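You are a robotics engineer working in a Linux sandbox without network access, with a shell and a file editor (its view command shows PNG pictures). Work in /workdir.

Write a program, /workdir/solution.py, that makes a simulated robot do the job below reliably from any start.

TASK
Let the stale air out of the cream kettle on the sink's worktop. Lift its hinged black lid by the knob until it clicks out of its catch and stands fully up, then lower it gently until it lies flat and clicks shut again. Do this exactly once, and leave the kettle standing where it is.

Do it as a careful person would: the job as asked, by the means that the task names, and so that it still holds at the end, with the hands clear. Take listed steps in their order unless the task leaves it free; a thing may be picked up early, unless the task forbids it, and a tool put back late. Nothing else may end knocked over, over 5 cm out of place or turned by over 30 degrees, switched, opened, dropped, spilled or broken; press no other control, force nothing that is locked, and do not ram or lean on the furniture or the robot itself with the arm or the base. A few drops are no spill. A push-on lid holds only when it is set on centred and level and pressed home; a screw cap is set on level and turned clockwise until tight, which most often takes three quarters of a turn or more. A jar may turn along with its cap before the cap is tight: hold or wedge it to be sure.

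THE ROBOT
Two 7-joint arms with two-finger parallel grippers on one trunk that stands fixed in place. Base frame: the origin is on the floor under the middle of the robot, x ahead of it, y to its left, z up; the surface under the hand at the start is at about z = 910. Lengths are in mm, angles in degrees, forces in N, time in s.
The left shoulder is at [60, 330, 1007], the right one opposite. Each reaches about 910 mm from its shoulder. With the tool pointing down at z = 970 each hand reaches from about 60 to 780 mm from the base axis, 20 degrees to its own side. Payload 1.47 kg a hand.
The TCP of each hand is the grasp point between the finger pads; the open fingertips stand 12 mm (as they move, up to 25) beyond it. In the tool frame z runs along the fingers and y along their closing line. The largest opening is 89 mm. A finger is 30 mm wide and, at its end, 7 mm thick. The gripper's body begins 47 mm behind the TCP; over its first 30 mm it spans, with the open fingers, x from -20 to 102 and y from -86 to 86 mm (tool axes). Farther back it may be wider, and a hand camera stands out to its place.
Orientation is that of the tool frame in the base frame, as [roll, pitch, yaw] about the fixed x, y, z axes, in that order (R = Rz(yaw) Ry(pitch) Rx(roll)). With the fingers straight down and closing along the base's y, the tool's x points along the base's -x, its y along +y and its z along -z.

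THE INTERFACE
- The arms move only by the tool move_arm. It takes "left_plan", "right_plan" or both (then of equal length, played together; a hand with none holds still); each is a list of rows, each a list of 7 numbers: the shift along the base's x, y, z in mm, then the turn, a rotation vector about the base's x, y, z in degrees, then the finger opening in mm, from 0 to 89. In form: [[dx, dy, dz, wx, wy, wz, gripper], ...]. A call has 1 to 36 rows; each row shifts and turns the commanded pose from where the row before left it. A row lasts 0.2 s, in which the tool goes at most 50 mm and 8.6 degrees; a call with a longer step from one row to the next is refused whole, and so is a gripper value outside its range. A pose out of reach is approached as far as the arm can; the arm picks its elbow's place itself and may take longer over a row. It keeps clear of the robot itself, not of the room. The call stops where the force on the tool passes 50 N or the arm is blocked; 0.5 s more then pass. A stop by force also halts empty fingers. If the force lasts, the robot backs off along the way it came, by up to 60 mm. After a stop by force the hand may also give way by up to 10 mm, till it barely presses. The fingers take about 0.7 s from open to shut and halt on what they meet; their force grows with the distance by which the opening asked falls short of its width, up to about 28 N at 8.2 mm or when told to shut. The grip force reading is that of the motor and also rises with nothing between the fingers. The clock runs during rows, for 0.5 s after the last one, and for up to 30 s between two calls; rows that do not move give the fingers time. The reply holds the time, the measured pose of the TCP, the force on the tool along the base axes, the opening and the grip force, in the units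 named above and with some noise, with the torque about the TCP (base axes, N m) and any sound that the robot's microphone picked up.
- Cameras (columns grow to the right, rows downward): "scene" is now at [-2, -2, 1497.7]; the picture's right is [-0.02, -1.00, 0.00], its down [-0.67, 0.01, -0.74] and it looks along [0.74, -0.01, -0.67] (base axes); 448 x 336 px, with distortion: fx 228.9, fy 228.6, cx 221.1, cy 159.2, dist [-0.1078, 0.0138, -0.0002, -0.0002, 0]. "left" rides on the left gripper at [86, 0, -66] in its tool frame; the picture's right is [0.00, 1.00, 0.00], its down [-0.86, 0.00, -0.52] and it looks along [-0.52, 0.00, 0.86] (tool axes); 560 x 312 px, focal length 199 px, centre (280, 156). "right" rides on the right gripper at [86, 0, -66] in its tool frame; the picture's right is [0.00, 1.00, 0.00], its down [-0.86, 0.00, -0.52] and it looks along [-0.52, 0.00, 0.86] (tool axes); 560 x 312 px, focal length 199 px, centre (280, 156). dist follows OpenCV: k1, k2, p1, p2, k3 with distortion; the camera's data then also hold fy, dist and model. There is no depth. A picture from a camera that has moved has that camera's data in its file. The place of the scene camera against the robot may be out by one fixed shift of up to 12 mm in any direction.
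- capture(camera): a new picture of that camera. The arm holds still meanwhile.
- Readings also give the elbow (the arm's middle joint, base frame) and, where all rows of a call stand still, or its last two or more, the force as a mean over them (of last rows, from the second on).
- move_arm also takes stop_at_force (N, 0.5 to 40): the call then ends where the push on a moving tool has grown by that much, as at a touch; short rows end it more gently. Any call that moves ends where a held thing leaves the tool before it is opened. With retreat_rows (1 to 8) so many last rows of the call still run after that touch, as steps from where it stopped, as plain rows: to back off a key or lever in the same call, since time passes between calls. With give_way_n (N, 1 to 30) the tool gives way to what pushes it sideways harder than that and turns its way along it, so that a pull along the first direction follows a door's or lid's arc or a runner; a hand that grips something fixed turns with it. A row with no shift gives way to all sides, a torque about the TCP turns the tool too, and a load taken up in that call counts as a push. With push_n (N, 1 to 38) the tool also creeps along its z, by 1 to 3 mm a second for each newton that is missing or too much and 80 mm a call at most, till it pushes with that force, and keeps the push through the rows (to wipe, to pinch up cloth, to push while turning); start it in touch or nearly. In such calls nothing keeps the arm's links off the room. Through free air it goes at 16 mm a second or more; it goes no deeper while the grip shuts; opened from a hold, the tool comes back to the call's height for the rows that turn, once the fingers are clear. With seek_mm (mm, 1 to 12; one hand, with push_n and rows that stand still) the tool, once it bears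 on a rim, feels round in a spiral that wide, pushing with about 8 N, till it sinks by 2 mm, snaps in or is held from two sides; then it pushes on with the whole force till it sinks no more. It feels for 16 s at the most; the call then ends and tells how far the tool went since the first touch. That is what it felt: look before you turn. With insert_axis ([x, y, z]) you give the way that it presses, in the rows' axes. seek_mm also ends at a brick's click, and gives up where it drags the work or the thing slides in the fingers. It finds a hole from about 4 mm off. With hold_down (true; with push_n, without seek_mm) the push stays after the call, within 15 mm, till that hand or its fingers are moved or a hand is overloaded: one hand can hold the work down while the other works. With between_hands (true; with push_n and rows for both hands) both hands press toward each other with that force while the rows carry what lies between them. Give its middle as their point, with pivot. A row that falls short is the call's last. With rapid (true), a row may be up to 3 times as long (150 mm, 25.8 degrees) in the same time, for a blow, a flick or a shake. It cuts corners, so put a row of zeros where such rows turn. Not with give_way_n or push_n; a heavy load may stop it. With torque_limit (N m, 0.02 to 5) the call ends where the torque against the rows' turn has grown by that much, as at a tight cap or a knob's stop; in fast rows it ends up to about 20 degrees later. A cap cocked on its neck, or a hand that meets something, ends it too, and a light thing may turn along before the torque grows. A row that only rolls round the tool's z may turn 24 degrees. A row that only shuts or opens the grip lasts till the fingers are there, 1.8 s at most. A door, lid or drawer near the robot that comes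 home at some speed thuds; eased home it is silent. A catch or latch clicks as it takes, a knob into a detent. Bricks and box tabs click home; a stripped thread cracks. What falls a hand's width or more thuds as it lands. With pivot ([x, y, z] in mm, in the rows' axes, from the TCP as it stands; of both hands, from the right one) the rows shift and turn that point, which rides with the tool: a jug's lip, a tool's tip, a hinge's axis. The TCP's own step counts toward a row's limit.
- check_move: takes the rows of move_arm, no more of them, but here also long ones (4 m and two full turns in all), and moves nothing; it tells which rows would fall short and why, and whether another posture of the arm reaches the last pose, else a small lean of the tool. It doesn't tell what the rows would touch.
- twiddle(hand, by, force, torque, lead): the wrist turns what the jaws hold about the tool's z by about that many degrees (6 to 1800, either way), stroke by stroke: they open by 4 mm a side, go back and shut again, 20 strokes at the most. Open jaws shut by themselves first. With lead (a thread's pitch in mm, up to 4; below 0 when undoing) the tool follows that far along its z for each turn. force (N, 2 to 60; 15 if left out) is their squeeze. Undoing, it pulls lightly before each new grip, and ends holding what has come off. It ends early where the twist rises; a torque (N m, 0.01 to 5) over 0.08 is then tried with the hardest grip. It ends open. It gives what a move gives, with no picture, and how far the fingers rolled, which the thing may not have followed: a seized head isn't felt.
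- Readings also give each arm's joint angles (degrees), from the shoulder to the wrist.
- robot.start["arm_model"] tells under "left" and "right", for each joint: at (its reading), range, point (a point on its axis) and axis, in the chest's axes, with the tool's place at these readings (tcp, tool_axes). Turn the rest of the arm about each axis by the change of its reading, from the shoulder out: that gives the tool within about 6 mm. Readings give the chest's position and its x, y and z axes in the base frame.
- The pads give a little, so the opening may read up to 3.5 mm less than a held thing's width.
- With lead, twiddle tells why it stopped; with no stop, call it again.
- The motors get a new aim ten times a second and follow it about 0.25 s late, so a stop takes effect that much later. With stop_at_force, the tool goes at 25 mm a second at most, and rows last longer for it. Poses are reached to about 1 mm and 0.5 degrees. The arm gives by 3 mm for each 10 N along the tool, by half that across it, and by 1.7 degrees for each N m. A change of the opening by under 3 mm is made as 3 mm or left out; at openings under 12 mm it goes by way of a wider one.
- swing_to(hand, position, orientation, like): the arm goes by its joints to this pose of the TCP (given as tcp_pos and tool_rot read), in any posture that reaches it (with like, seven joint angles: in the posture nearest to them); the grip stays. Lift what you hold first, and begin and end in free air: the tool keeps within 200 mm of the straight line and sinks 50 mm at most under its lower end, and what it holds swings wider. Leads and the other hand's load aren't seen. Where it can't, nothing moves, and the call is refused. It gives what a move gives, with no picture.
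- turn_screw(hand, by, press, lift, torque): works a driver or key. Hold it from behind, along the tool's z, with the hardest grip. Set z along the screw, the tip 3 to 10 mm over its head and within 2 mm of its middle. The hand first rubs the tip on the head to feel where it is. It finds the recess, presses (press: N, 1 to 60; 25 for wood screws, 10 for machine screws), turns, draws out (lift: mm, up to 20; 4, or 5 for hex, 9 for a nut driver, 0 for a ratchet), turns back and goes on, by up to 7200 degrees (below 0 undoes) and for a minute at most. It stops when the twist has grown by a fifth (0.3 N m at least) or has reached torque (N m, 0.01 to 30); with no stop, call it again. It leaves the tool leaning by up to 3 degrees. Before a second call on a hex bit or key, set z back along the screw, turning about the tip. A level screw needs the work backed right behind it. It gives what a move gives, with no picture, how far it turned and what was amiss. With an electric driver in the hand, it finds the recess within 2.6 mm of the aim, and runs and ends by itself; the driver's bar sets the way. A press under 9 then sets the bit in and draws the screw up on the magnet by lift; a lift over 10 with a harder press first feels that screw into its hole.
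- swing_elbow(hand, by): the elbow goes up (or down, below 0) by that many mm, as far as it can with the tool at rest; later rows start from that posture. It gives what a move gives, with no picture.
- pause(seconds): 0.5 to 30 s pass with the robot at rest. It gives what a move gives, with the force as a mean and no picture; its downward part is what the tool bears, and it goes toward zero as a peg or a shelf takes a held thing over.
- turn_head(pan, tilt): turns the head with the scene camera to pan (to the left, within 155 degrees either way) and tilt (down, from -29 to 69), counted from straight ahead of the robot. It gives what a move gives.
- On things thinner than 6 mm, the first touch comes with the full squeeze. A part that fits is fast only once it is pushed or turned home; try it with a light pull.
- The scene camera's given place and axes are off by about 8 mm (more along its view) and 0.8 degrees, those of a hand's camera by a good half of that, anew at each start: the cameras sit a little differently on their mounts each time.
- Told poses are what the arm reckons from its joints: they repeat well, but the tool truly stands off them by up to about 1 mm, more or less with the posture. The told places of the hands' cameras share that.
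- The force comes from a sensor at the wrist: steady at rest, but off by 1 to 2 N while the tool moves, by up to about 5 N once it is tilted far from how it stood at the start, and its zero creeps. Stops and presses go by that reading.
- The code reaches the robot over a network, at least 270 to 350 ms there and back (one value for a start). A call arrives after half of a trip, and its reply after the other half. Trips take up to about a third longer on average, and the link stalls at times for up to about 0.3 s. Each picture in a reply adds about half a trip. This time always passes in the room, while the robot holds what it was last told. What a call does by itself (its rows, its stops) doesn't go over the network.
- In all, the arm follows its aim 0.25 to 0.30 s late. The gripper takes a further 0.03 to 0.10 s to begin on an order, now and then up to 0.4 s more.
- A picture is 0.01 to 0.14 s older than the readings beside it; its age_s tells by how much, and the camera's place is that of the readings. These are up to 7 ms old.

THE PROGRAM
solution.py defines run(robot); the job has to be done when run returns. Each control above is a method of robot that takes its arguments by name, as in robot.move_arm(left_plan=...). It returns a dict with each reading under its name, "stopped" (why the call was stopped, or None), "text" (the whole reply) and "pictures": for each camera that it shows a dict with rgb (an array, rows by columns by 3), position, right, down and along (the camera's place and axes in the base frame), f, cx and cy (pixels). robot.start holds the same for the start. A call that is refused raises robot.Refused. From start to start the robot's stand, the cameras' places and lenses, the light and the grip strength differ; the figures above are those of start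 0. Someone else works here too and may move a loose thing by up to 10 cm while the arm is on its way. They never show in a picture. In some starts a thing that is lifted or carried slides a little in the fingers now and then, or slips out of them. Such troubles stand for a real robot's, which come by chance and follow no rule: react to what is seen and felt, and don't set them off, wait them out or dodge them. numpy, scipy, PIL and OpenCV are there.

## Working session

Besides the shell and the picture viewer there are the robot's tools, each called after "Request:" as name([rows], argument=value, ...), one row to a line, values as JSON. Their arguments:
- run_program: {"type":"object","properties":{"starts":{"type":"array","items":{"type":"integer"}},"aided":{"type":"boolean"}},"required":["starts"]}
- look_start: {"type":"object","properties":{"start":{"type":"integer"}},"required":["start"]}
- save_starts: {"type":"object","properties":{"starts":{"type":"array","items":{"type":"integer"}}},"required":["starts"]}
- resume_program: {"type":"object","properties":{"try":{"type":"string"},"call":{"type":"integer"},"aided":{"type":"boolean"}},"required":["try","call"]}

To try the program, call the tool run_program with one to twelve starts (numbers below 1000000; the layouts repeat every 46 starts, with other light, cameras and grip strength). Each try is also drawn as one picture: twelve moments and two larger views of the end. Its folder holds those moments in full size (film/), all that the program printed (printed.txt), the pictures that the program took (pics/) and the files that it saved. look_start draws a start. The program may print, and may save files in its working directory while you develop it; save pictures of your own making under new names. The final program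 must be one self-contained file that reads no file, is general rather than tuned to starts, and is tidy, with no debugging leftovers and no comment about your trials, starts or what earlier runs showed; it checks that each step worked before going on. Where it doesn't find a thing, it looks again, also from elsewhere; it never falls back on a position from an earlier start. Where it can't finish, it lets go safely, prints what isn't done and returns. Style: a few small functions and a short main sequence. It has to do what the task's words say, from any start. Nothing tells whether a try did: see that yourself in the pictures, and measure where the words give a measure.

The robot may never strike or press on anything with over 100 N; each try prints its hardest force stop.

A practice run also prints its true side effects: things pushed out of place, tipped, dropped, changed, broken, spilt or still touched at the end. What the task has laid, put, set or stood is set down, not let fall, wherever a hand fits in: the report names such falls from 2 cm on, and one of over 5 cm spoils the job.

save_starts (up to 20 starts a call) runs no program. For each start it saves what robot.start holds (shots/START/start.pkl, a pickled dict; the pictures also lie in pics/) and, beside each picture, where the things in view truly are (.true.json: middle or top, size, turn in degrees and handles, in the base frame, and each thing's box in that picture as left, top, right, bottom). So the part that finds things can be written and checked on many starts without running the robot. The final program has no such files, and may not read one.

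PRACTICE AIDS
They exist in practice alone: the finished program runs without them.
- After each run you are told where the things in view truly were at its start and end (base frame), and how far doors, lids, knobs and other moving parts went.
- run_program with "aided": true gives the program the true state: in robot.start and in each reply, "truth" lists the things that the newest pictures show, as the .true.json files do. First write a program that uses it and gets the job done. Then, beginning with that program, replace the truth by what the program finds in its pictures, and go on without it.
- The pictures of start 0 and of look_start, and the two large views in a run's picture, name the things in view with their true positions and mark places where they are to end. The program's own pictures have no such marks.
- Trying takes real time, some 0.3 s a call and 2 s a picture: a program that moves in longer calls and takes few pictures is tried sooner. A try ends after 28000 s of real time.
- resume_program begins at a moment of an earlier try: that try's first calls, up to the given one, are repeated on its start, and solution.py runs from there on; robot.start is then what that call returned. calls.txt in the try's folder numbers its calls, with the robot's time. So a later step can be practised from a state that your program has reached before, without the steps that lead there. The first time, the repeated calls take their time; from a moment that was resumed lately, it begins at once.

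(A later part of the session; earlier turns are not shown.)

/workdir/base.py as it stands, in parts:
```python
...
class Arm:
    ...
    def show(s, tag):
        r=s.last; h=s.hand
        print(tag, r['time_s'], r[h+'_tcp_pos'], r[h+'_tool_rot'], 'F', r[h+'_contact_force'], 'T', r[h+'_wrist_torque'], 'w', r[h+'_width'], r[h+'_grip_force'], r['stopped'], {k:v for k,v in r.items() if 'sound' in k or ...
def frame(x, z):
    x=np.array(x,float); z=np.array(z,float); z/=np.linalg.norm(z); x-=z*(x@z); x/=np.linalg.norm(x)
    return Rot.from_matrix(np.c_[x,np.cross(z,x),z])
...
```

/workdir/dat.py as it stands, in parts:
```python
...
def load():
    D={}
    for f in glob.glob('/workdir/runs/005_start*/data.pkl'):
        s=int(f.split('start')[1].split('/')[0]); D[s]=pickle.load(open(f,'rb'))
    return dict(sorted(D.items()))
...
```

```bash
cd /workdir; cat > bundle.py <<'E'
import pickle,glob,numpy as np,cv2,sys
from scipy.spatial.transform import Rotation as Rot
from scipy.ndimage import map_coordinates
from scipy.optimize import least_squares
np.set_printoptions(precision=2,suppress=True,linewidth=170)
D={}
for f in glob.glob('runs/005_start*/data.pkl')+glob.glob('runs/008_start*/data.pkl'):
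    s=int(f.split('start')[1].split('/')[0])
    if s in (1,2,4,6): continue
    D[s]=[d for d in pickle.load(open(f,'rb')) if isinstance(d['tag'],tuple)]
D=dict(sorted(D.items()))
c,sn=0.8557,0.5174
CAM_R=np.array([[0,1,0],[-c,0,-sn],[-sn,0,c]]); CAM_P=np.array([86,0,-66.])
def axis_of(d):
    l=[t for t in d['truth'] if t['name']=='kettle lid'][0]
    return np.array(l['pivot'])+[0,62,-3]
def pix(Pc,m):
    Q=Rot.from_rotvec(m[3:],degrees=True).apply(Pc-m[:3]); return Q[:,:2]/Q[:,2:]*199+[280,156]
def tocam(pic,P): return (P-pic['position'])@np.array([pic['right'],pic['down'],pic['along']]).T
def seg(a,b,n):
    t=np.linspace(0,1,n)[:,None]; a=np.array(a,float);b=np.array(b,float); return a+t*(b-a)
G0=dict(xl=-14.,zt=12.,xt=15.,zt2=12.,yo=51.,R=59.,zl=4.,Rn=59.,cu=38.,hz=-15.,hr=11.,s1=55.,s1v=22.,s2=72.,s2v=7.)
def fingers(g):
    P=[];O=[]
    for s in(1,-1):
        for a,b,n,o in [((g['xl'],s*44.4,8),(g['xl'],s*44.4,-18),12,(-1,0,0)),((-10,s*44.4,g['zt']),(10,s*44.4,g['zt']),8,(0,0,1)),((g['xt'],s*46.5,g['zt2']),(g['xt'],s*49.5,g['zt2']),4,(0,0,1)),((g['xt'],s*g['yo'],10),(g['xt'],s*g['yo'],2),4,(1,0,0))]:
            p=seg(a,b,n); P.append(p); O.append(np.stack([p+ (p[1]-p[0])*.1,p+o],1))
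    P=np.concatenate(P);O=np.concatenate(O)
    return np.stack([(X-CAM_P)@CAM_R.T for X in (P,O[:,0],O[:,1])])
def kettle(g,camk):
    # kettle frame: u to the spout (+y), v = -x
    P=[];T=[];O=[]
    def add(p,t,o): P.append(p);T.append(p+.1*t);O.append(p+o)
    a=np.radians(np.r_[np.linspace(56,160,22),-np.linspace(56,160,22)]); r=np.c_[np.cos(a),np.sin(a),0*a]
    near=(r@camk>59)[:,None]
    add(r*np.where(near,g['Rn'],g['R'])+[0,0,g['zl']],np.c_[-np.sin(a),np.cos(a),0*a],r)
    add(seg((g['cu'],-30,g['zl']+2),(g['cu'],30,g['zl']+2),12),np.array([0,1,0]),np.array([-1,0,0]))
    for s in(1,-1):
        p=seg((-74,0,g['hz']),(-96,0,g['hz']),8); n=np.cross([1,0,0],camk-p[0]); n/=np.linalg.norm(n)
        add(p+s*n*g['hr'],np.array([1,0,0]),s*n)
        p=seg((g['s1'],s*g['s1v'],0),(g['s2'],s*g['s2v'],0),6)
        add(p,p[1]-p[0],np.array([1,s,0]))
    return np.stack([np.concatenate(x) for x in(P,T,O)])
KR=np.array([[0,1,0],[-1,0,0],[0,0,1.]])
def kcam(g,d):
    o=axis_of(d); K=kettle(g,KR@(d['pic']['position']-o))
    return np.stack([tocam(d['pic'],k@KR+o) for k in K])
def edges(img,C,m,reach):
    p,t,o=[pix(x,m) for x in C]; t=t-p; n=np.c_[t[:,1],-t[:,0]]; n/=np.linalg.norm(n,axis=1)[:,None]; n*=np.sign(((o-p)*n).sum(1))[:,None]
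    s=np.arange(-reach,reach+.01,.1); q=p[:,None]+n[:,None]*s[None,:,None]
    f=lambda q: map_coordinates(img,[q[...,1],q[...,0]],order=1,mode='nearest')
    gr=f(q+n[:,None]*.8)-f(q-n[:,None]*.8); i=gr.argmax(1)
    return p+n*s[i][:,None],n,(gr.max(1)>0.05)&(i>0)&(i<len(s)-1)
for s in D:
    for d in D[s]:
        v=d['pic']['rgb'].astype('f4').mean(2); d['img']=cv2.GaussianBlur(np.minimum(v/np.median(v),1.1),(0,0),.7)
if __name__=='__main__':
    g=dict(G0); M={s:np.zeros(6) for s in D}; prior=np.array([5,5,5,.45,.45,.45])
    for s in D:
        for reach in(20,12,6,3):
            F=fingers(g); E=[edges(d['img'],F,M[s],reach) for d in D[s][:2]]
            M[s]=least_squares(lambda m:np.concatenate([((pix(F[0],m)-q)*n).sum(1)*ok for q,n,ok in E]+[m/prior*[1,1,1,4,4,4]]),M[s],loss='cauchy',f_scale=reach/5).x
        print(s,M[s])
    keys=list(g)
    for reach in(6,4,3,2,2):
        E={s:[(edges(d['img'],fingers(g),M[s],reach) if i<2 else None,edges(d['img'],kcam(g,d),M[s],reach)) for i,d in enumerate(D[s])] for s in D}
        def res1(g,s,m):
            F=fingers(g);out=[m/prior*.5]
            for d,(ef,ek) in zip(D[s],E[s]):
                if ef: out.append(((pix(F[0],m)-ef[0])*ef[1]).sum(1)*ef[2])
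                out.append(((pix(kcam(g,d)[0],m)-ek[0])*ek[1]).sum(1)*ek[2])
            return np.concatenate(out)
        x=np.r_[[g[k] for k in keys],np.concatenate([M[s] for s in D])]; ng=len(keys)
        for it in range(4):
            H=np.eye(len(x))*1e-2; b=np.zeros(len(x)); allr=[]
            for j,s in enumerate(D):
                idx=np.r_[np.arange(ng),ng+6*j+np.arange(6)]
                f=lambda y: res1(dict(zip(keys,y[:ng])),s,y[ng:])
                r=f(x[idx]); J=np.stack([(f(x[idx]+1e-3*e)-r)/1e-3 for e in np.eye(len(idx))],1); w=1/(1+(r/(reach/4))**2)
                H[np.ix_(idx,idx)]+=J.T@(J*w[:,None]); b[idx]+=J.T@(w*r); allr.append(r)
            x=x-np.linalg.solve(H,b)
        g=dict(zip(keys,x[:ng])); M={s:x[ng+6*j:ng+6*j+6] for j,s in enumerate(D)}
        allr=np.concatenate(allr); print(reach,'med',np.median(abs(allr[allr!=0])),{k:round(float(v),1) for k,v in g.items()})
    for s in D: print(s,M[s])
    print('mean',np.mean(list(M.values()),0),'sd',np.std(list(M.values()),0))
    pickle.dump((g,M),open('bundle.pkl','wb'))
    T=[]
    for s,i in[(0,2),(12,1),(18,3),(10,6)]:
        d=D[s][i];k=4; im=cv2.resize((255*(d['pic']['rgb']/255)**.7).astype('uint8'),None,fx=k,fy=k,interpolation=cv2.INTER_CUBIC)
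        for C in(fingers(g),kcam(g,d)):
            for p in pix(C[0],M[s]): cv2.circle(im,tuple(((p+.5)*k).astype(int).tolist()),2,(255,0,0),-1)
        T.append(im[95*k:285*k,180*k:410*k])
    cv2.imwrite('pics/a.png',np.vstack([np.hstack(T[:2]),np.hstack(T[2:])])[...,::-1])
E
time python3 bundle.py
```

```text
0 [-2.89 -2.43 -9.89  0.   -0.01 -0.22]
3 [ 5.35  1.6   6.63  0.01 -0.01  0.11]
5 [ 2.66 -6.15  3.7   0.01  0.01  0.15]
7 [ 3.75 -3.87  2.33  0.01 -0.01 -0.01]
8 [-5.   -3.87  6.24  0.    0.01  0.5 ]
9 [ 4.62 -0.34 -3.91  0.01 -0.02 -0.47]
10 [ 0.42  3.51 -1.34  0.01  0.   -0.01]
11 [-0.88 -2.2  -1.2   0.01 -0.01 -0.15]
12 [-0.06  0.16 -9.57  0.01 -0.02 -0.08]
13 [ 1.38 -0.74  6.28  0.   -0.01  0.11]
14 [ 4.85 -3.   -4.14  0.01  0.    0.38]
15 [-2.82 -5.72  4.68  0.   -0.   -0.28]
18 [-3.82 -0.78  1.72  0.01 -0.02 -0.18]
6 med 0.2954949235417126 {'xl': -12.2, 'zt': 8.4, 'xt': 17.7, 'zt2': 7.6, 'yo': 51.4, 'R': 60.1, 'zl': 2.1, 'Rn': 59.8, 'cu': 43.7, 'hz': -17.5, 'hr': 11.4, 's1': 78.5, 's1v': 1.5, 's2': 95.2, 's2v': -11.5}
4 med 0.29204813886312275 {'xl': -12.0, 'zt': 8.0, 'xt': 17.9, 'zt2': 7.3, 'yo': 51.3, 'R': 60.1, 'zl': 1.9, 'Rn': 60.0, 'cu': 43.8, 'hz': -18.1, 'hr': 11.4, 's1': 99.7, 's1v': -19.4, 's2': 97.8, 's2v': -8.5}
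3 med 0.28776068509798997 {'xl': -12.1, 'zt': 8.0, 'xt': 18.0, 'zt2': 7.1, 'yo': 51.1, 'R': 60.1, 'zl': 1.9, 'Rn': 60.0, 'cu': 43.8, 'hz': -18.2, 'hr': 11.4, 's1': 99.3, 's1v': -19.5, 's2': 98.7, 's2v': -7.9}
2 med 0.2839520572845579 {'xl': -12.1, 'zt': 8.1, 'xt': 18.1, 'zt2': 7.1, 'yo': 51.0, 'R': 60.0, 'zl': 1.9, 'Rn': 60.0, 'cu': 43.8, 'hz': -18.2, 'hr': 11.4, 's1': 99.4, 's1v': -19.5, 's2': 99.5, 's2v': -7.7}
2 med 0.29376911614007056 {'xl': -12.1, 'zt': 8.1, 'xt': 18.3, 'zt2': 6.8, 'yo': 50.8, 'R': 60.0, 'zl': 1.9, 'Rn': 60.0, 'cu': 43.8, 'hz': -18.2, 'hr': 11.4, 's1': 99.4, 's1v': -19.5, 's2': 100.1, 's2v': -7.7}
0 [ -1.35  -2.5  -14.23   0.29   0.53  -0.57]
3 [ 4.62  0.57  2.81  0.83 -0.37  0.16]
5 [ 2.15 -7.38 -0.11  0.97 -0.27  0.14]
7 [ 4.71 -3.79 -2.14  0.31  0.23 -0.45]
8 [-3.39 -4.09  2.16  0.33  0.69  0.24]
9 [ 3.97 -1.38 -7.8   0.76 -0.33 -0.51]
10 [ 2.5   3.01 -5.48  0.64  0.74 -0.59]
11 [-0.17 -2.69 -5.29  0.53  0.18 -0.46]
12 [ -0.7    1.37 -15.68   0.01  -0.34  -0.11]
13 [ 0.16 -0.54  2.09 -0.02 -0.54  0.28]
14 [ 5.93 -3.42 -7.58  0.37  0.4   0.16]
15 [-2.13 -5.39  0.39 -0.04  0.26 -0.42]
18 [-4.25 -2.04 -1.57  0.9  -0.34 -0.36]
mean [ 0.93 -2.18 -4.03  0.45  0.06 -0.19] sd [3.17 2.72 5.8  0.34 0.43 0.33]
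real	0m32.151s
user	0m31.024s
sys	0m0.468s
```

View /workdir/pics/a.png

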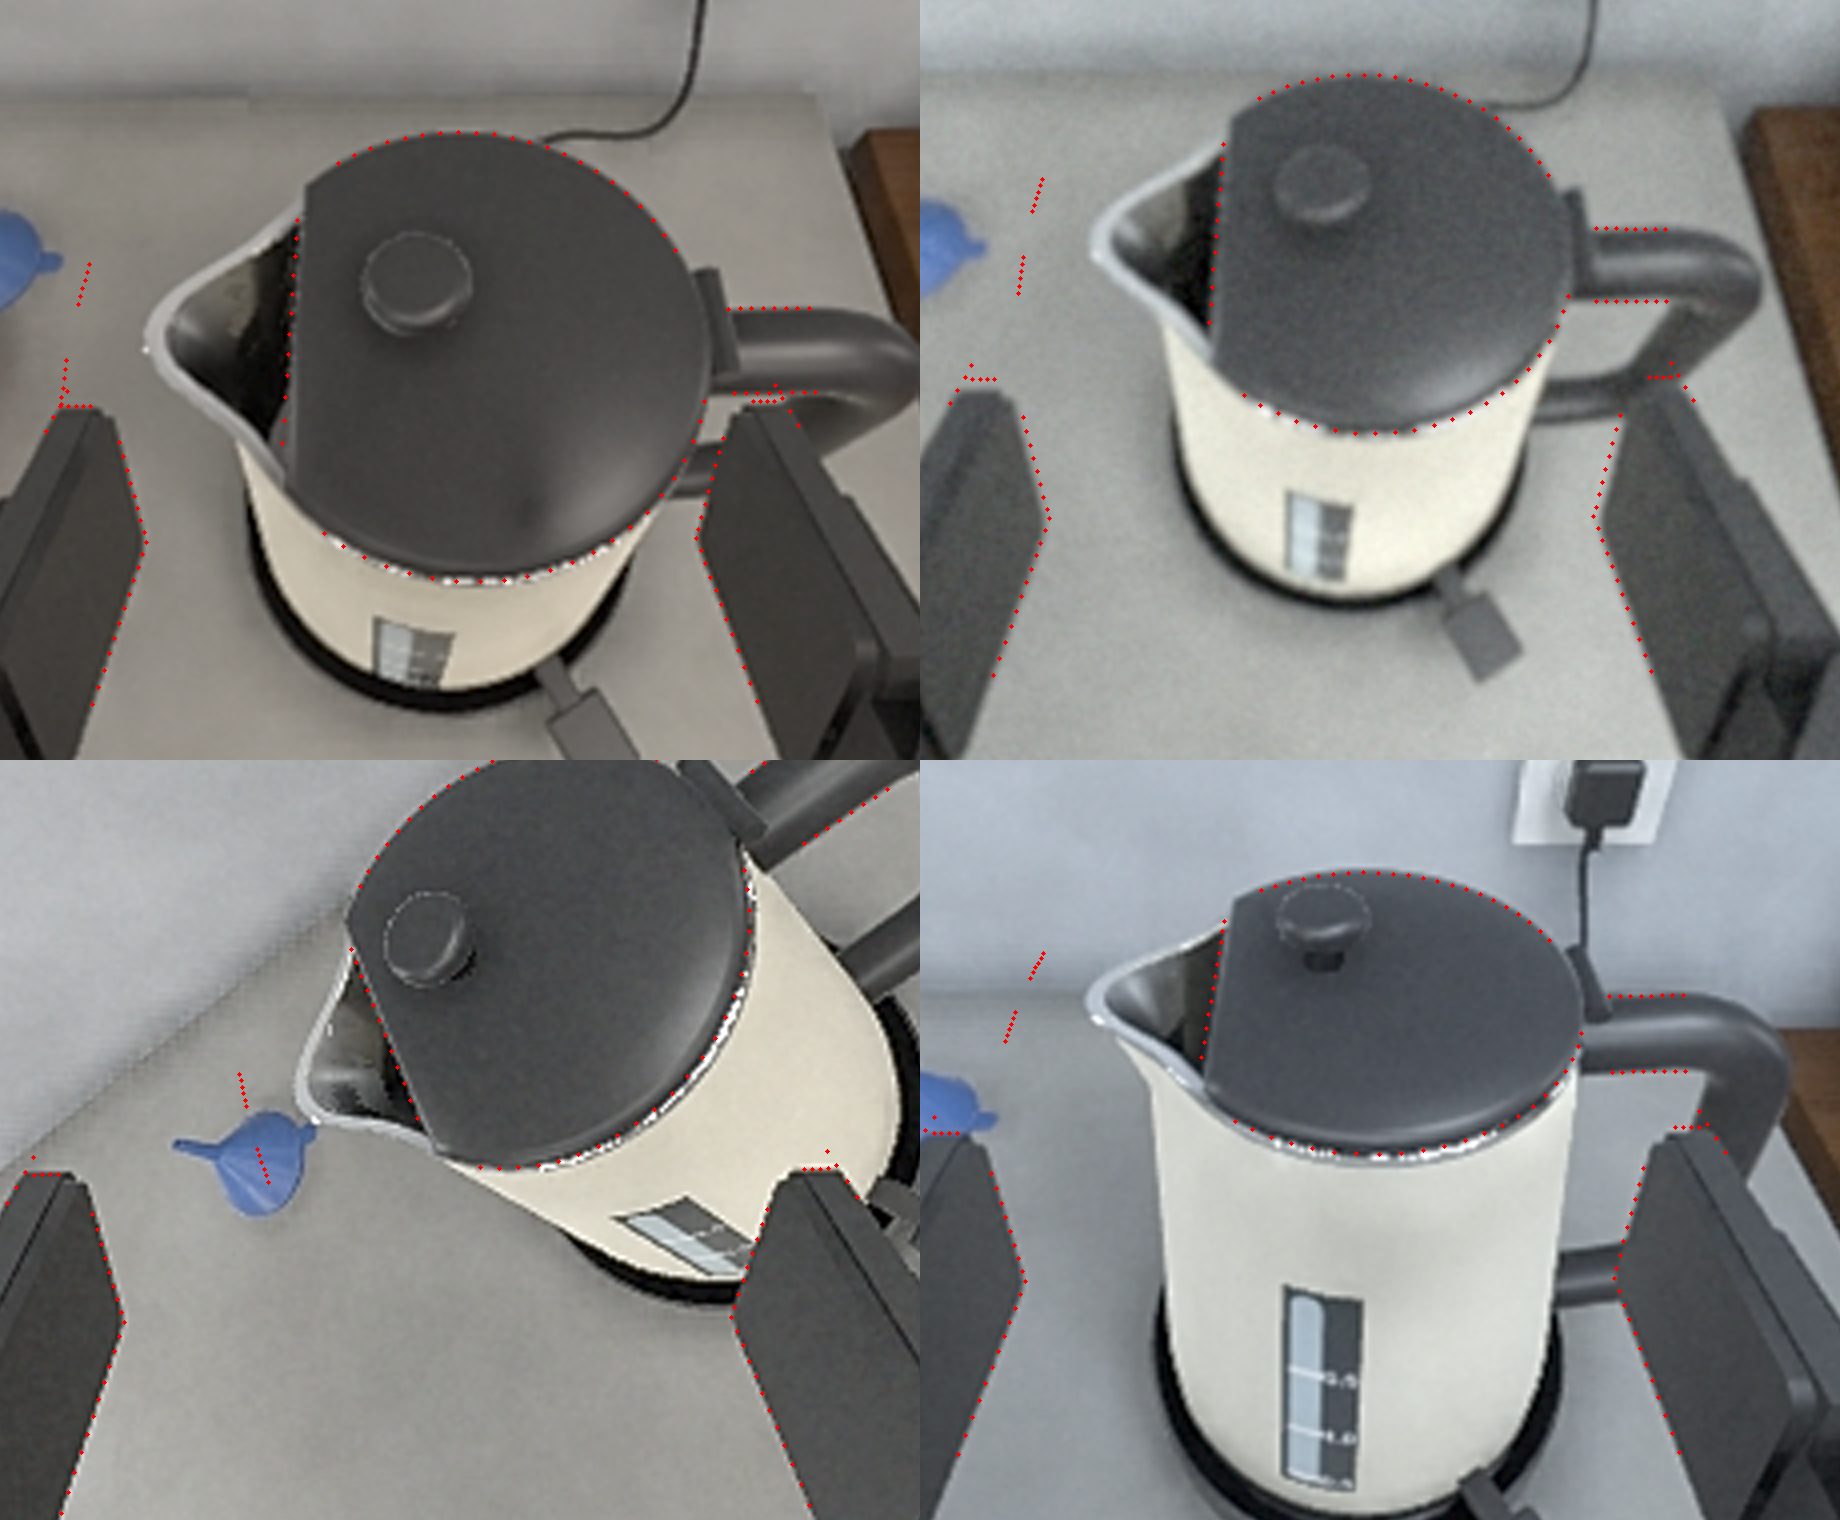

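```bash
cd /workdir; python3 - <<'E'
s=open('bundle.py').read()
s=s.replace("G0=dict(xl=-14.,zt=12.,xt=15.,zt2=12.,yo=51.,R=59.,zl=4.,Rn=59.,cu=38.,hz=-15.,hr=11.,s1=55.,s1v=22.,s2=72.,s2v=7.)",
"G0=dict(xl=-14.,zt=11.,xt=15.,yo=51.,R=60.,zl=2.,Rn=60.,cu=43.8,hz=-18.,hr=11.4,s1v=24.,s2v=9.)")
s=s.replace("g['zt2']","12.").replace("g['s1']","55").replace("g['s2']","72")
s=s.replace("(g['xt'],s*46.5,12.),(g['xt'],s*49.5,12.),4","(g['xt'],s*47.5,12.),(g['xt'],s*50,12.),8").replace("(-10,s*44.4,g['zt']),(10,s*44.4,g['zt'])","(-9,s*44.4,g['zt']),(9,s*44.4,g['zt'])")
s=s.replace("""        for reach in(20,12,6,3):""","""        F=fingers(g); best=-9
        for t in np.stack(np.meshgrid(*[np.arange(-15,15.1,1.)]*2,np.arange(-20,20.1,2)),-1).reshape(-1,3):
            pass
        grid=np.stack(np.meshgrid(*[np.arange(-15,15.1,1.)]*2,np.arange(-20,20.1,2)),-1).reshape(-1,1,3)
        p,t,o=[pix(x,np.zeros(6)) for x in F]; t=t-p; n=np.c_[t[:,1],-t[:,0]]; n/=np.linalg.norm(n,axis=1)[:,None]; n*=np.sign(((o-p)*n).sum(1))[:,None]
        Q=F[0]-grid; q=Q[...,:2]/Q[...,2:]*199+[280,156]; img=cv2.GaussianBlur(D[s][0]['img'],(0,0),1)
        f=lambda q: map_coordinates(img,[q[...,1],q[...,0]],order=1,mode='nearest')
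        M[s][:3]=grid[(f(q+1.5*n)-f(q-1.5*n)).mean(1).argmax(),0]
        for reach in(3,3):""")
s=s.replace("for reach in(6,4,3,2,2)","for reach in(5,4,3,2,2)")
open('bundle.py','w').write(s)
E
time python3 bundle.py
```

```text
0 [ -2.97  -2.4  -10.46  -0.    -0.01  -0.16]
3 [ 5.29  1.64  5.76 -0.   -0.01  0.17]
5 [ 2.81 -6.23  3.14  0.    0.01  0.08]
7 [ 3.71 -3.89  1.8   0.   -0.   -0.  ]
8 [-4.94 -3.88  5.47 -0.01  0.01  0.42]
9 [ 4.61 -0.33 -4.59  0.   -0.01 -0.47]
10 [ 0.4   3.59 -2.13 -0.   -0.   -0.04]
11 [-0.94 -2.22 -1.82  0.   -0.01 -0.1 ]
12 [ -0.     0.14 -10.15   0.    -0.01  -0.09]
13 [ 1.37 -0.73  5.41 -0.01 -0.01  0.13]
14 [ 4.85 -2.93 -4.87  0.    0.01  0.4 ]
15 [-2.81 -5.73  4.03 -0.   -0.   -0.28]
18 [-3.77 -0.76  0.95  0.   -0.02 -0.2 ]
5 med 0.29806439647989386 {'xl': -12.5, 'zt': 8.9, 'xt': 13.7, 'yo': 54.0, 'R': 59.9, 'zl': 2.3, 'Rn': 59.7, 'cu': 43.6, 'hz': -17.3, 'hr': 11.4, 's1v': 21.9, 's2v': 8.9}
4 med 0.2978241009762643 {'xl': -12.4, 'zt': 8.7, 'xt': 13.5, 'yo': 54.2, 'R': 59.8, 'zl': 2.3, 'Rn': 59.7, 'cu': 43.7, 'hz': -17.7, 'hr': 11.4, 's1v': 22.1, 's2v': 9.1}
3 med 0.2927918997467429 {'xl': -12.4, 'zt': 8.8, 'xt': 13.5, 'yo': 54.1, 'R': 59.7, 'zl': 2.4, 'Rn': 59.8, 'cu': 43.7, 'hz': -17.7, 'hr': 11.4, 's1v': 22.1, 's2v': 9.1}
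2 med 0.28942382391717425 {'xl': -12.5, 'zt': 8.8, 'xt': 13.5, 'yo': 54.1, 'R': 59.7, 'zl': 2.4, 'Rn': 59.8, 'cu': 43.6, 'hz': -17.7, 'hr': 11.4, 's1v': 22.1, 's2v': 9.1}
2 med 0.2972927495342299 {'xl': -12.5, 'zt': 8.8, 'xt': 13.5, 'yo': 54.1, 'R': 59.7, 'zl': 2.5, 'Rn': 59.8, 'cu': 43.6, 'hz': -17.7, 'hr': 11.4, 's1v': 22.1, 's2v': 9.1}
0 [ -1.49  -2.61 -13.57   0.27   0.49  -0.53]
3 [ 4.76  0.83  3.56  0.69 -0.35  0.06]
5 [ 2.36 -7.59  0.64  0.95 -0.21  0.07]
7 [ 5.   -3.75 -1.52  0.25  0.32 -0.48]
8 [-3.46 -4.07  2.95  0.26  0.65  0.2 ]
9 [ 4.22 -1.06 -7.14  0.61 -0.26 -0.58]
10 [ 2.45  3.27 -4.79  0.52  0.73 -0.55]
11 [ 0.05 -2.65 -4.69  0.45  0.25 -0.51]
12 [  0.08   0.79 -14.92   0.02  -0.12  -0.37]
13 [ 0.39 -0.3   2.95 -0.17 -0.51  0.13]
14 [ 5.94 -3.23 -6.83  0.28  0.38  0.15]
15 [-2.12 -5.46  1.24 -0.09  0.25 -0.47]
18 [-4.41 -1.91 -0.79  0.8  -0.41 -0.4 ]
mean [ 1.06 -2.13 -3.3   0.37  0.09 -0.25] sd [3.23 2.77 5.84 0.33 0.41 0.3 ]
real	0m29.769s
user	0m28.640s
sys	0m0.538s
```

View /workdir/pics/a.png

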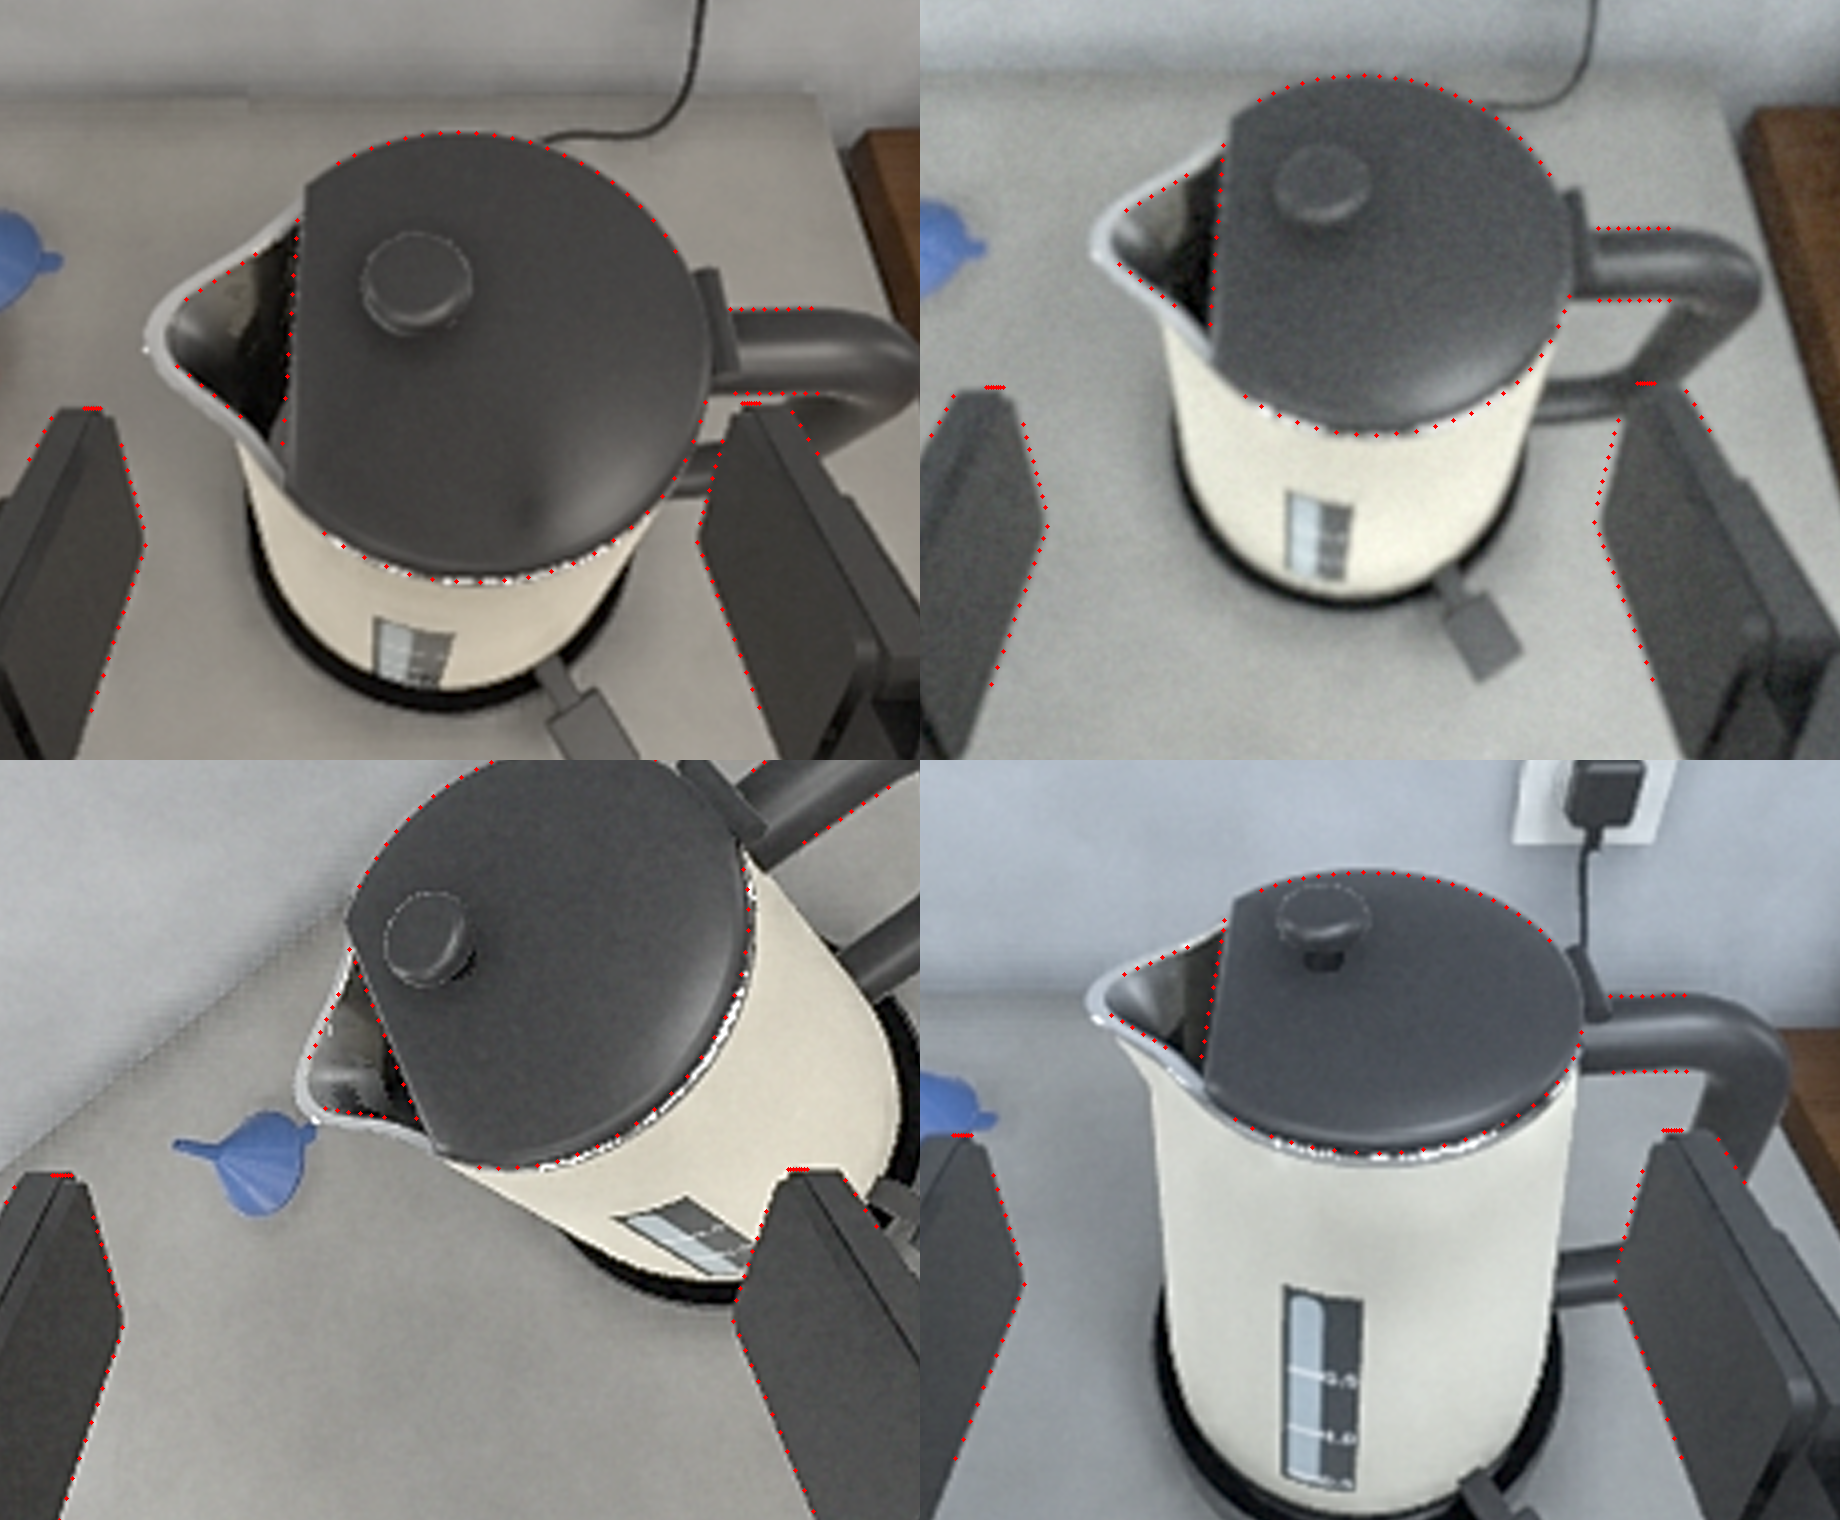

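```bash
cd /workdir; cat > vision.py <<'E'
import cv2
import numpy as np
from scipy.ndimage import map_coordinates
from scipy.optimize import minimize
from scipy.spatial.transform import Rotation

WORKTOP_Z = 910.0
UP = np.array([0.0, 0.0, 1.0])

# The kettle, in mm in its own frame: origin in the middle of its rim, x to the spout, z up.
RIM_HEIGHT = 212.0
LID_RADIUS, LID_EDGE_Z, LID_CUT_X = 59.8, 2.5, 43.6
HANDLE_RADIUS, HANDLE_Z = 11.4, -17.7
HINGE = np.array([-62.0, 0.0, 3.0])
KNOB = np.array([13.0, 0.0, 26.0])

# Silhouette of one open finger in the tool frame, and the hand camera's place in that frame.
FINGER_EDGES = [((-12.5, 44.4, -18), (-12.5, 44.4, 6), 12), ((-9, 44.4, 8.8), (9, 44.4, 8.8), 8),
                ((13.5, 48.5, 12), (13.5, 51.5, 12), 8), ((13.5, 54.1, 10), (13.5, 54.1, 2), 4)]
CAMERA_PLACE = np.array([86.0, 0.0, -66.0])
CAMERA_AXES = np.array([[0, 1, 0], [-0.8557, 0, -0.5174], [-0.5174, 0, 0.8557]])


def unit(v):
    return v / np.linalg.norm(v, axis=-1, keepdims=True)


def turn(axis, degrees):
    return Rotation.from_euler(axis, degrees, degrees=True)


def grid(*ranges):
    return np.stack(np.meshgrid(*[np.arange(*r) for r in ranges]), -1).reshape(-1, len(ranges))


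def sample(image, pixels):
    return map_coordinates(image, [pixels[..., 1], pixels[..., 0]], order=1)


def segments(points):
    """Short edges joining the points; in a picture the brighter side lies to their right."""
    return np.stack([points[:-1], points[1:]], 1)


def line(start, end, count):
    return segments(np.linspace(start, end, count + 1))


def mirrored(edges):
    return np.concatenate([edges, edges[:, ::-1] * [1, -1, 1]])


class View:
    """A picture with its camera; mount is the camera's shift from its told place, in its own axes."""

    def __init__(self, picture, mount=(0, 0, 0)):
        self.picture = picture
        self.axes = np.array([picture["right"], picture["down"], picture["along"]])
        self.eye = picture["position"] + np.asarray(mount) @ self.axes
        self.rgb = picture["rgb"].astype(np.float32) + 1
        self.shade = self.rgb.mean(2) / np.median(self.rgb.mean(2))
        self.blurred = {blur: cv2.GaussianBlur(np.minimum(self.shade, 1.1), (0, 0), blur) for blur in (1, 2, 4)}

    def local(self, points):
        return (points - self.eye) @ self.axes.T

    def pixels(self, local):
        pic = self.picture
        flat = local[..., :2] / np.maximum(local[..., 2:], 1)
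        k1, k2 = pic.get("dist", (0, 0))[:2]
        r2 = np.minimum((flat ** 2).sum(-1, keepdims=True), 3)
        return flat * (1 + k1 * r2 + k2 * r2 ** 2) * [pic["f"], pic.get("fy", pic["f"])] + [pic["cx"], pic["cy"]]

    def contrast(self, local_edges, blur=1):
        """The step in brightness across each edge."""
        ends = self.pixels(local_edges)
        middle, along = ends.mean(-2), ends[..., 1, :] - ends[..., 0, :]
        across = blur * unit(along[..., ::-1] * [-1, 1] + 1e-9)
        return sample(self.blurred[blur], middle + across) - sample(self.blurred[blur], middle - across)


def refine(score, guess, steps):
    """Climbs score(values, blur) from a guess, in ever sharper pictures."""
    for blur in (2, 1):
        simplex = guess + np.vstack([np.zeros(len(guess)), np.diag(steps) * blur])
        guess = minimize(lambda v: -score(v, blur), guess, method="Nelder-Mead",
                         options={"initial_simplex": simplex, "xatol": 0.05}).x
    return guess


def camera_mount(view):
    """How far the hand camera sits from its told place, from where it shows the open fingers."""
    edges = (mirrored(np.concatenate([line(*edge) for edge in FINGER_EDGES])) - CAMERA_PLACE) @ CAMERA_AXES.T
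    shifts = grid((-15, 16, 1.5), (-15, 16, 1.5), (-24, 25, 3.0))
    guess = shifts[view.contrast(edges - shifts[:, None, None], 2).mean(-1).argmax()]
    mount = refine(lambda shift, blur: view.contrast(edges - shift, blur).mean(), guess, [1, 1, 1])
    return mount, view.contrast(edges - mount)


def in_room(kettle, points):
    """Points of the kettle's frame in the base frame; kettle is (x, y, z, yaw)."""
    return points @ turn("z", kettle[3]).as_matrix().T + kettle[:3]


def lid_edges(lid_angle=0.0):
    around = np.radians(np.linspace(52, 160, 23))
    rim = segments(np.c_[LID_RADIUS * np.cos(around), LID_RADIUS * np.sin(around), np.full(23, LID_EDGE_Z)])
    return (mirrored(rim) - HINGE) @ turn("y", -lid_angle).as_matrix().T + HINGE


def kettle_edges(kettle, eye):
    """The edges of the shut lid, the spout and the top of the handle, in the base frame."""
    cut = line((LID_CUT_X, 30, 4.5), (LID_CUT_X, -30, 4.5), 12)
    spout = mirrored(line((72, 9.1, 0), (55, 22.1, 0), 6))
    handle = in_room(kettle, line((-74, 0, HANDLE_Z), (-96, 0, HANDLE_Z), 8))
    side = HANDLE_RADIUS * unit(np.cross(handle[0, 1] - handle[0, 0], eye - handle[0, 0]))
    return np.concatenate([in_room(kettle, np.concatenate([lid_edges(), cut, spout])),
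                           handle + side, handle[:, ::-1] - side])


def kettle_likeness(view, places):
    """For each place of the rim, how much the picture shows a cream body under a black lid (0 to 1)."""
    yellow = cv2.GaussianBlur(np.log(view.rgb[..., :2].mean(2) / view.rgb[..., 2]), (0, 0), 1)
    yellow -= np.median(yellow)
    cream = np.clip((yellow - 0.03) / 0.05, 0, 1) * (yellow < 0.45) * (view.shade > 0.75)
    black = np.clip((0.8 - view.shade) / 0.2, 0, 1)
    near = unit((view.eye - places) * [1, 1, 0])
    frames = np.stack([near, np.cross(UP, near), np.broadcast_to(UP, near.shape)], 1)

    def share(image, rings, bearings):
        points = np.array([[r * np.cos(a), r * np.sin(a), z] for r, z in rings for a in np.radians(bearings)])
        return sample(image, view.pixels(view.local(places[:, None] + points @ frames))).mean(1)

    body = share(cream, [(61, -20), (65, -60), (69, -105), (73, -150)], range(-60, 61, 20))
    beside = share(cream, [(85, -60), (92, -130)], (-85, 85))
    lid = share(black, [(25, 6), (48, 4)], range(0, 360, 30))
    return body * lid * (1 - beside)


def search_kettle(views):
    """The likeliest place of the rim over the worktop, and its likeness."""
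    places = grid((300, 950, 6.0), (-500, 500, 6.0), (WORKTOP_Z + RIM_HEIGHT, WORKTOP_Z + RIM_HEIGHT + 1))
    likeness = np.mean([kettle_likeness(view, places) for view in views], 0)
    return places[likeness.argmax()], likeness.max()


def fit_kettle(view, place):
    """The kettle (x, y, z, yaw) whose edges match a close picture best, and the share of them that show."""
    def score(kettle, blur):
        return view.contrast(view.local(kettle_edges(kettle, view.eye)), blur).mean()

    places = place + grid((-20, 21, 4.0), (-20, 21, 4.0), (-20, 21, 5.0))
    guesses = []
    for yaw in range(0, 360, 10):
        edges = kettle_edges(np.r_[place, yaw], view.eye) - place
        scores = view.contrast(view.local(edges + places[:, None, None]), 4).mean(-1)
        guesses.append((scores.max(), np.r_[places[scores.argmax()], yaw]))
    kettle = refine(score, max(guesses, key=lambda guess: guess[0])[1], [1, 1, 1, 1])
    return kettle, view.contrast(view.local(kettle_edges(kettle, view.eye)))
E
cat > t_coarse.py <<'E'
from vision import *
import pickle,json,os,time
np.set_printoptions(precision=0,suppress=True)
for s in sorted(int(x) for x in os.listdir('shots')):
    st=pickle.load(open(f'shots/{s}/start.pkl','rb'))
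    th={t['name']:t for c in ['scene','left','right'] for t in json.load(open(f'shots/{s}/pics/000_{c}.true.json'))['things']}
    o=np.array(th['kettle lid']['pivot'])+[0,62,-3]
    t=time.time(); V=[View(st['pictures'][c]) for c in ['scene','left','right']]
    places = grid((300, 950, 6.0), (-500, 500, 6.0), (1122,1123))
    L=[kettle_likeness(v,places) for v in V]; L.append(np.mean(L,0)); far=np.linalg.norm(places-o,axis=1)>70
    print(s,' | '.join('%s %.2f %.2f'%((places[l.argmax()]-o)[:2],l.max(),l[far].max()) for l in L),'%.1f'%(time.time()-t))
E
python3 t_coarse.py
cat > t_fine.py <<'E'
from vision import *
import pickle,glob,time
np.set_printoptions(precision=1,suppress=True,linewidth=170)
D={}
for f in glob.glob('runs/005_start*/data.pkl')+glob.glob('runs/008_start*/data.pkl'):
    s=int(f.split('start')[1].split('/')[0])
    if s in (1,2,4,6): continue
    D[s]=[d for d in pickle.load(open(f,'rb')) if isinstance(d['tag'],tuple)]
def axis_of(d):
    l=[t for t in d['truth'] if t['name']=='kettle lid'][0]
    return np.array(l['pivot'])+[0,62,-3]
E={}
for s in sorted(D):
    t=time.time()
    m,c=camera_mount(View(D[s][0]['pic'])); m2,c2=camera_mount(View(D[s][1]['pic']))
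    out=''
    for d in D[s]:
        v=View(d['pic'],m); p,l=search_kettle([v]); k,cc=fit_kettle(v,p); e=k-np.r_[axis_of(d),90]
        E.setdefault(d['tag'],[]).append(np.r_[e,(p-axis_of(d))[:2],l,(cc>0.05).mean(),cc.mean()*10])
    print(s,m,m2-m,'%.2f %.2f'%((c>0.05).mean(),c.mean()),'%.1f'%(time.time()-t))
for k,v in E.items():
    v=np.array(v); print(k,'mean',v.mean(0),'sd',v.std(0)[:4],'maxdev',abs(v-v.mean(0)).max(0)[:6],'min',np.round(100*v.min(0)[6:]))
E
python3 t_fine.py
```

```text
0 [ 2. -4.] 0.92 0.29 | [-10.   8.] 0.73 0.36 | [-10.   2.] 0.86 0.25 | [-10.   2.] 0.79 0.21 0.5
1 [-12.  14.] 0.91 0.32 | [-12.   2.] 0.86 0.31 | [-12.  -4.] 0.88 0.30 | [0. 2.] 0.79 0.25 0.5
2 [-8. 24.] 0.89 0.25 | [-14. -12.] 0.87 0.25 | [-2. -6.] 0.84 0.29 | [-14. -12.] 0.64 0.19 0.5
3 [12. 16.] 0.91 0.31 | [ 0. -8.] 0.89 0.24 | [-18.  -8.] 0.83 0.31 | [-6. -2.] 0.67 0.21 0.6
4 [-6. 12.] 0.89 0.28 | [-30.  12.] 0.75 0.31 | [0. 0.] 0.79 0.27 | [0. 0.] 0.69 0.24 0.6
5 [-22.  -4.] 0.86 0.41 | [-16.   2.] 0.85 0.30 | [-4. -4.] 0.89 0.24 | [ 2. -4.] 0.82 0.28 0.6
6 [ -6. -22.] 0.91 0.33 | [-24.  14.] 0.74 0.36 | [6. 8.] 0.88 0.29 | [  6. -10.] 0.66 0.20 0.5
7 [ -2. -12.] 0.89 0.33 | [-20.   6.] 0.89 0.32 | [-2.  0.] 0.81 0.26 | [-14.   0.] 0.81 0.22 0.5
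8 [ 6. -8.] 0.91 0.35 | [-6.  4.] 0.89 0.27 | [12. 10.] 0.86 0.29 | [0. 4.] 0.88 0.23 0.4
9 [-18.  18.] 0.90 0.29 | [-24.   6.] 0.83 0.31 | [-24.  -6.] 0.83 0.32 | [-12.   6.] 0.77 0.27 0.5
10 [ 20. -10.] 0.90 0.31 | [-4.  8.] 0.84 0.26 | [-16.   2.] 0.89 0.25 | [-16.   2.] 0.82 0.22 0.5
11 [ 6. -4.] 0.90 0.36 | [-12.  -4.] 0.81 0.31 | [-6.  2.] 0.89 0.31 | [-12.  -4.] 0.86 0.24 0.4
12 [ 34. -12.] 0.91 0.41 | [-2.  6.] 0.89 0.29 | [-26.  -6.] 0.85 0.29 | [-2.  0.] 0.72 0.24 0.7
13 [-6. -2.] 0.89 0.34 | [-12.  -2.] 0.89 0.26 | [18. -2.] 0.89 0.28 | [-6. -2.] 0.86 0.24 0.5
14 [30. -6.] 0.93 0.41 | [-6. -6.] 0.89 0.29 | [-18. -12.] 0.87 0.26 | [ 6. -6.] 0.86 0.25 0.5
15 [ 2. -4.] 0.86 0.36 | [-10.  14.] 0.83 0.27 | [8. 8.] 0.89 0.26 | [2. 2.] 0.83 0.21 0.4
16 [24. 14.] 0.92 0.31 | [-12.  -4.] 0.82 0.33 | [-6. -4.] 0.86 0.30 | [-6. -4.] 0.66 0.23 0.4
17 [ -2. -12.] 0.90 0.42 | [-8. -6.] 0.86 0.29 | [-14.   6.] 0.81 0.30 | [-8.  0.] 0.81 0.22 0.4
18 [ 0. -8.] 0.90 0.42 | [-12.  -2.] 0.89 0.27 | [-12.  -2.] 0.86 0.29 | [-6. -2.] 0.83 0.22 0.4
19 [18.  6.] 0.90 0.45 | [ 6. -6.] 0.85 0.28 | [-18.   0.] 0.81 0.26 | [-6.  0.] 0.81 0.24 0.4
20 [26.  8.] 0.91 0.31 | [-16.   2.] 0.78 0.33 | [  8. -10.] 0.91 0.29 | [-4.  2.] 0.78 0.25 0.5
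21 [-18.   8.] 0.90 0.30 | [ 18. -10.] 0.82 0.32 | [-6. -4.] 0.80 0.32 | [-6. -4.] 0.80 0.26 0.4
22 [-2. -6.] 0.93 0.27 | [-8.  0.] 0.72 0.27 | [10.  0.] 0.79 0.29 | [-2. -6.] 0.78 0.23 0.4
23 [0. 4.] 0.90 0.34 | [-18.  -2.] 0.89 0.24 | [-18. -14.] 0.76 0.34 | [-6. -2.] 0.78 0.23 0.5
24 [6. 0.] 0.89 0.30 | [-18.   0.] 0.87 0.29 | [-6.  0.] 0.88 0.27 | [-18.   0.] 0.83 0.24 0.4
25 [-16.   2.] 0.92 0.39 | [-4.  2.] 0.81 0.34 | [-16. -10.] 0.90 0.24 | [-4. -4.] 0.81 0.26 0.4
26 [-6. -4.] 0.90 0.43 | [-6.  2.] 0.84 0.30 | [-18. -10.] 0.86 0.24 | [-12.  -4.] 0.83 0.26 0.4
27 [-14.  12.] 0.90 0.39 | [-2. -6.] 0.89 0.28 | [-14.  -6.] 0.86 0.29 | [-2.  0.] 0.78 0.23 0.4
28 [ 0. 10.] 0.91 0.28 | [-18.  -2.] 0.86 0.29 | [-6. -8.] 0.77 0.28 | [-6.  4.] 0.78 0.23 0.5
29 [-36.  -6.] 0.90 0.36 | [-24.   6.] 0.90 0.31 | [-24.  -6.] 0.72 0.39 | [-24.   0.] 0.80 0.33 0.4
30 [  6. -16.] 0.88 0.32 | [-6.  8.] 0.85 0.30 | [-18.   2.] 0.84 0.27 | [-12.   2.] 0.82 0.24 0.5
31 [-2. 12.] 0.89 0.29 | [-20.   0.] 0.89 0.26 | [-14.  -6.] 0.88 0.30 | [-8.  6.] 0.76 0.23 0.5
32 [18. -8.] 0.89 0.38 | [ 6. -2.] 0.81 0.29 | [ 0. -8.] 0.80 0.29 | [ 6. -2.] 0.77 0.24 0.5
33 [0. 6.] 0.91 0.28 | [18. -6.] 0.78 0.29 | [-12.   0.] 0.86 0.27 | [0. 6.] 0.84 0.25 0.5
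0 [ 17.8   9.  -10.5] [ -2.7 -12.8   4.3] 0.61 0.20 16.8
3 [14.2 16.2 12.7] [0.6 0.2 1.3] 0.20 0.04 14.6
5 [ 17.9   7.2 -20.6] [-2.   5.7 33.5] 0.38 0.10 14.7
7 [23.2  9.3  5.7] [-42.2   3.2 -22.6] 0.45 0.14 18.9
8 [17.2  8.1  4.5] [ 4.5 -2.7 -7.9] 0.31 0.14 15.4
9 [-19.1  19.8 -31.6] [ 6.6 -8.9 16.5] 0.42 0.12 15.3
10 [ 15.8   9.  -21.9] [  0.6 -10.9  19.4] 0.41 0.11 13.6
11 [16.9 11.6  3.9] [-3.4  2.4  5.1] 0.33 0.13 13.0
12 [20.3 10.1 -5.5] [-6.3  4.6 10. ] 0.48 0.14 13.1
13 [14.7 16.7 19.3] [ 0.6 -0.6 -0.5] 0.34 0.11 13.3
14 [-19.1  14.8 -32. ] [-1.8 -5.2  2.5] 0.42 0.14 14.7
15 [18.9  8.3 -2.5] [ -2.6 -12.9   4. ] 0.45 0.17 16.4
18 [19.5 10.3 -3.3] [-6.8  4.6 11.1] 0.42 0.18 19.4
(0, 30, 170, 0) mean [-11.5 -11.9  -2.6   0.3 -12.2 -12.3   0.9   1.    3.4] sd [ 8.2 15.8 12.3  0.4] maxdev [16.9 36.9 18.6  0.6  8.2 36.3] min [ 84.  96. 283.]
(0, 30, 100, 0) mean [-11.7 -12.   -2.8   0.3 -13.5 -11.8   0.8   1.    3.5] sd [ 7.9 15.8 11.8  0.2] maxdev [16.1 36.1 17.8  0.5 10.5 41.8] min [ 63.  96. 282.]
(0, 30, 60, 0) mean [-11.9 -12.1  -2.8   0.3 -14.9 -11.8   0.7   0.9   3.4] sd [ 8.1 15.7 11.6  0.3] maxdev [16.5 35.9 17.8  0.6 15.1 35.8] min [ 62.  92. 274.]
(0, 30, 100, 40) mean [-14.1  -7.4  -5.7   0.5 -15.4  -6.4   0.7   0.9   3.1] sd [ 6.1 12.2 16.8  0.4] maxdev [11.  27.  34.1  0.6  9.4 30.4] min [ 49.  90. 256.]
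(0, 30, 100, -40) mean [-11.6 -13.6   4.9  -1.8  -7.1 -15.6   0.7   0.8   2.7] sd [14.8 14.2 13.   3.3] maxdev [36.1 31.6 25.6  7.3 22.9 33.6] min [ 64.  54. 130.]
(-25, 30, 100, 0) mean [-11.7 -12.6  -1.   -4.5 -11.5  -9.    0.8   0.8   2.4] sd [ 4.7 18.9 12.8  4.7] maxdev [ 8.9 47.2 19.6  6.9  7.5 45. ] min [ 64.  56. 140.]
(0, 10, 110, 0) mean [-11.3 -11.2  -4.4  -0.1 -16.8 -15.2   0.7   0.9   3. ] sd [ 9.3 17.6 10.6  3.3] maxdev [22.3 45.8 18.2 11.3 13.2 51.2] min [ 46.  70. 167.]
(35, 30, 100, 0) mean [ -3.1 -17.   -5.7   0.3  -4.  -18.8   0.8   0.9   3.2] sd [13.3  9.6 11.4  0.3] maxdev [33.4 21.7 17.6  0.5 32.  18.8] min [ 57.  88. 276.]
(20, 50, 100, 0) mean [-9.9 15.1  2.5  2.  -9.4 10.2  0.2  0.7  2.3] sd [ 10.  106.8  14.8   7.1] maxdev [ 21.7 367.2  31.3  23.8  26.6 339.8] min [ 10.  27. 105.]
(-20, 30, 100, 0) mean [-14.3  -5.8  -0.3  -1.9 -14.4  -4.6   0.7   0.9   2.8] sd [ 3.3 18.7 12.9  4.8] maxdev [ 5.3 37.  15.2  9.5  4.4 34.6] min [ 63.  65. 182.]
(30, 30, 100, 0) mean [ -4.7 -15.2  -0.7   0.5  -6.  -14.2   0.8   0.9   3.2] sd [16.  10.9 12.4  0.4] maxdev [31.4 21.5 15.1  0.7 30.  26.2] min [ 80.  89. 260.]
```

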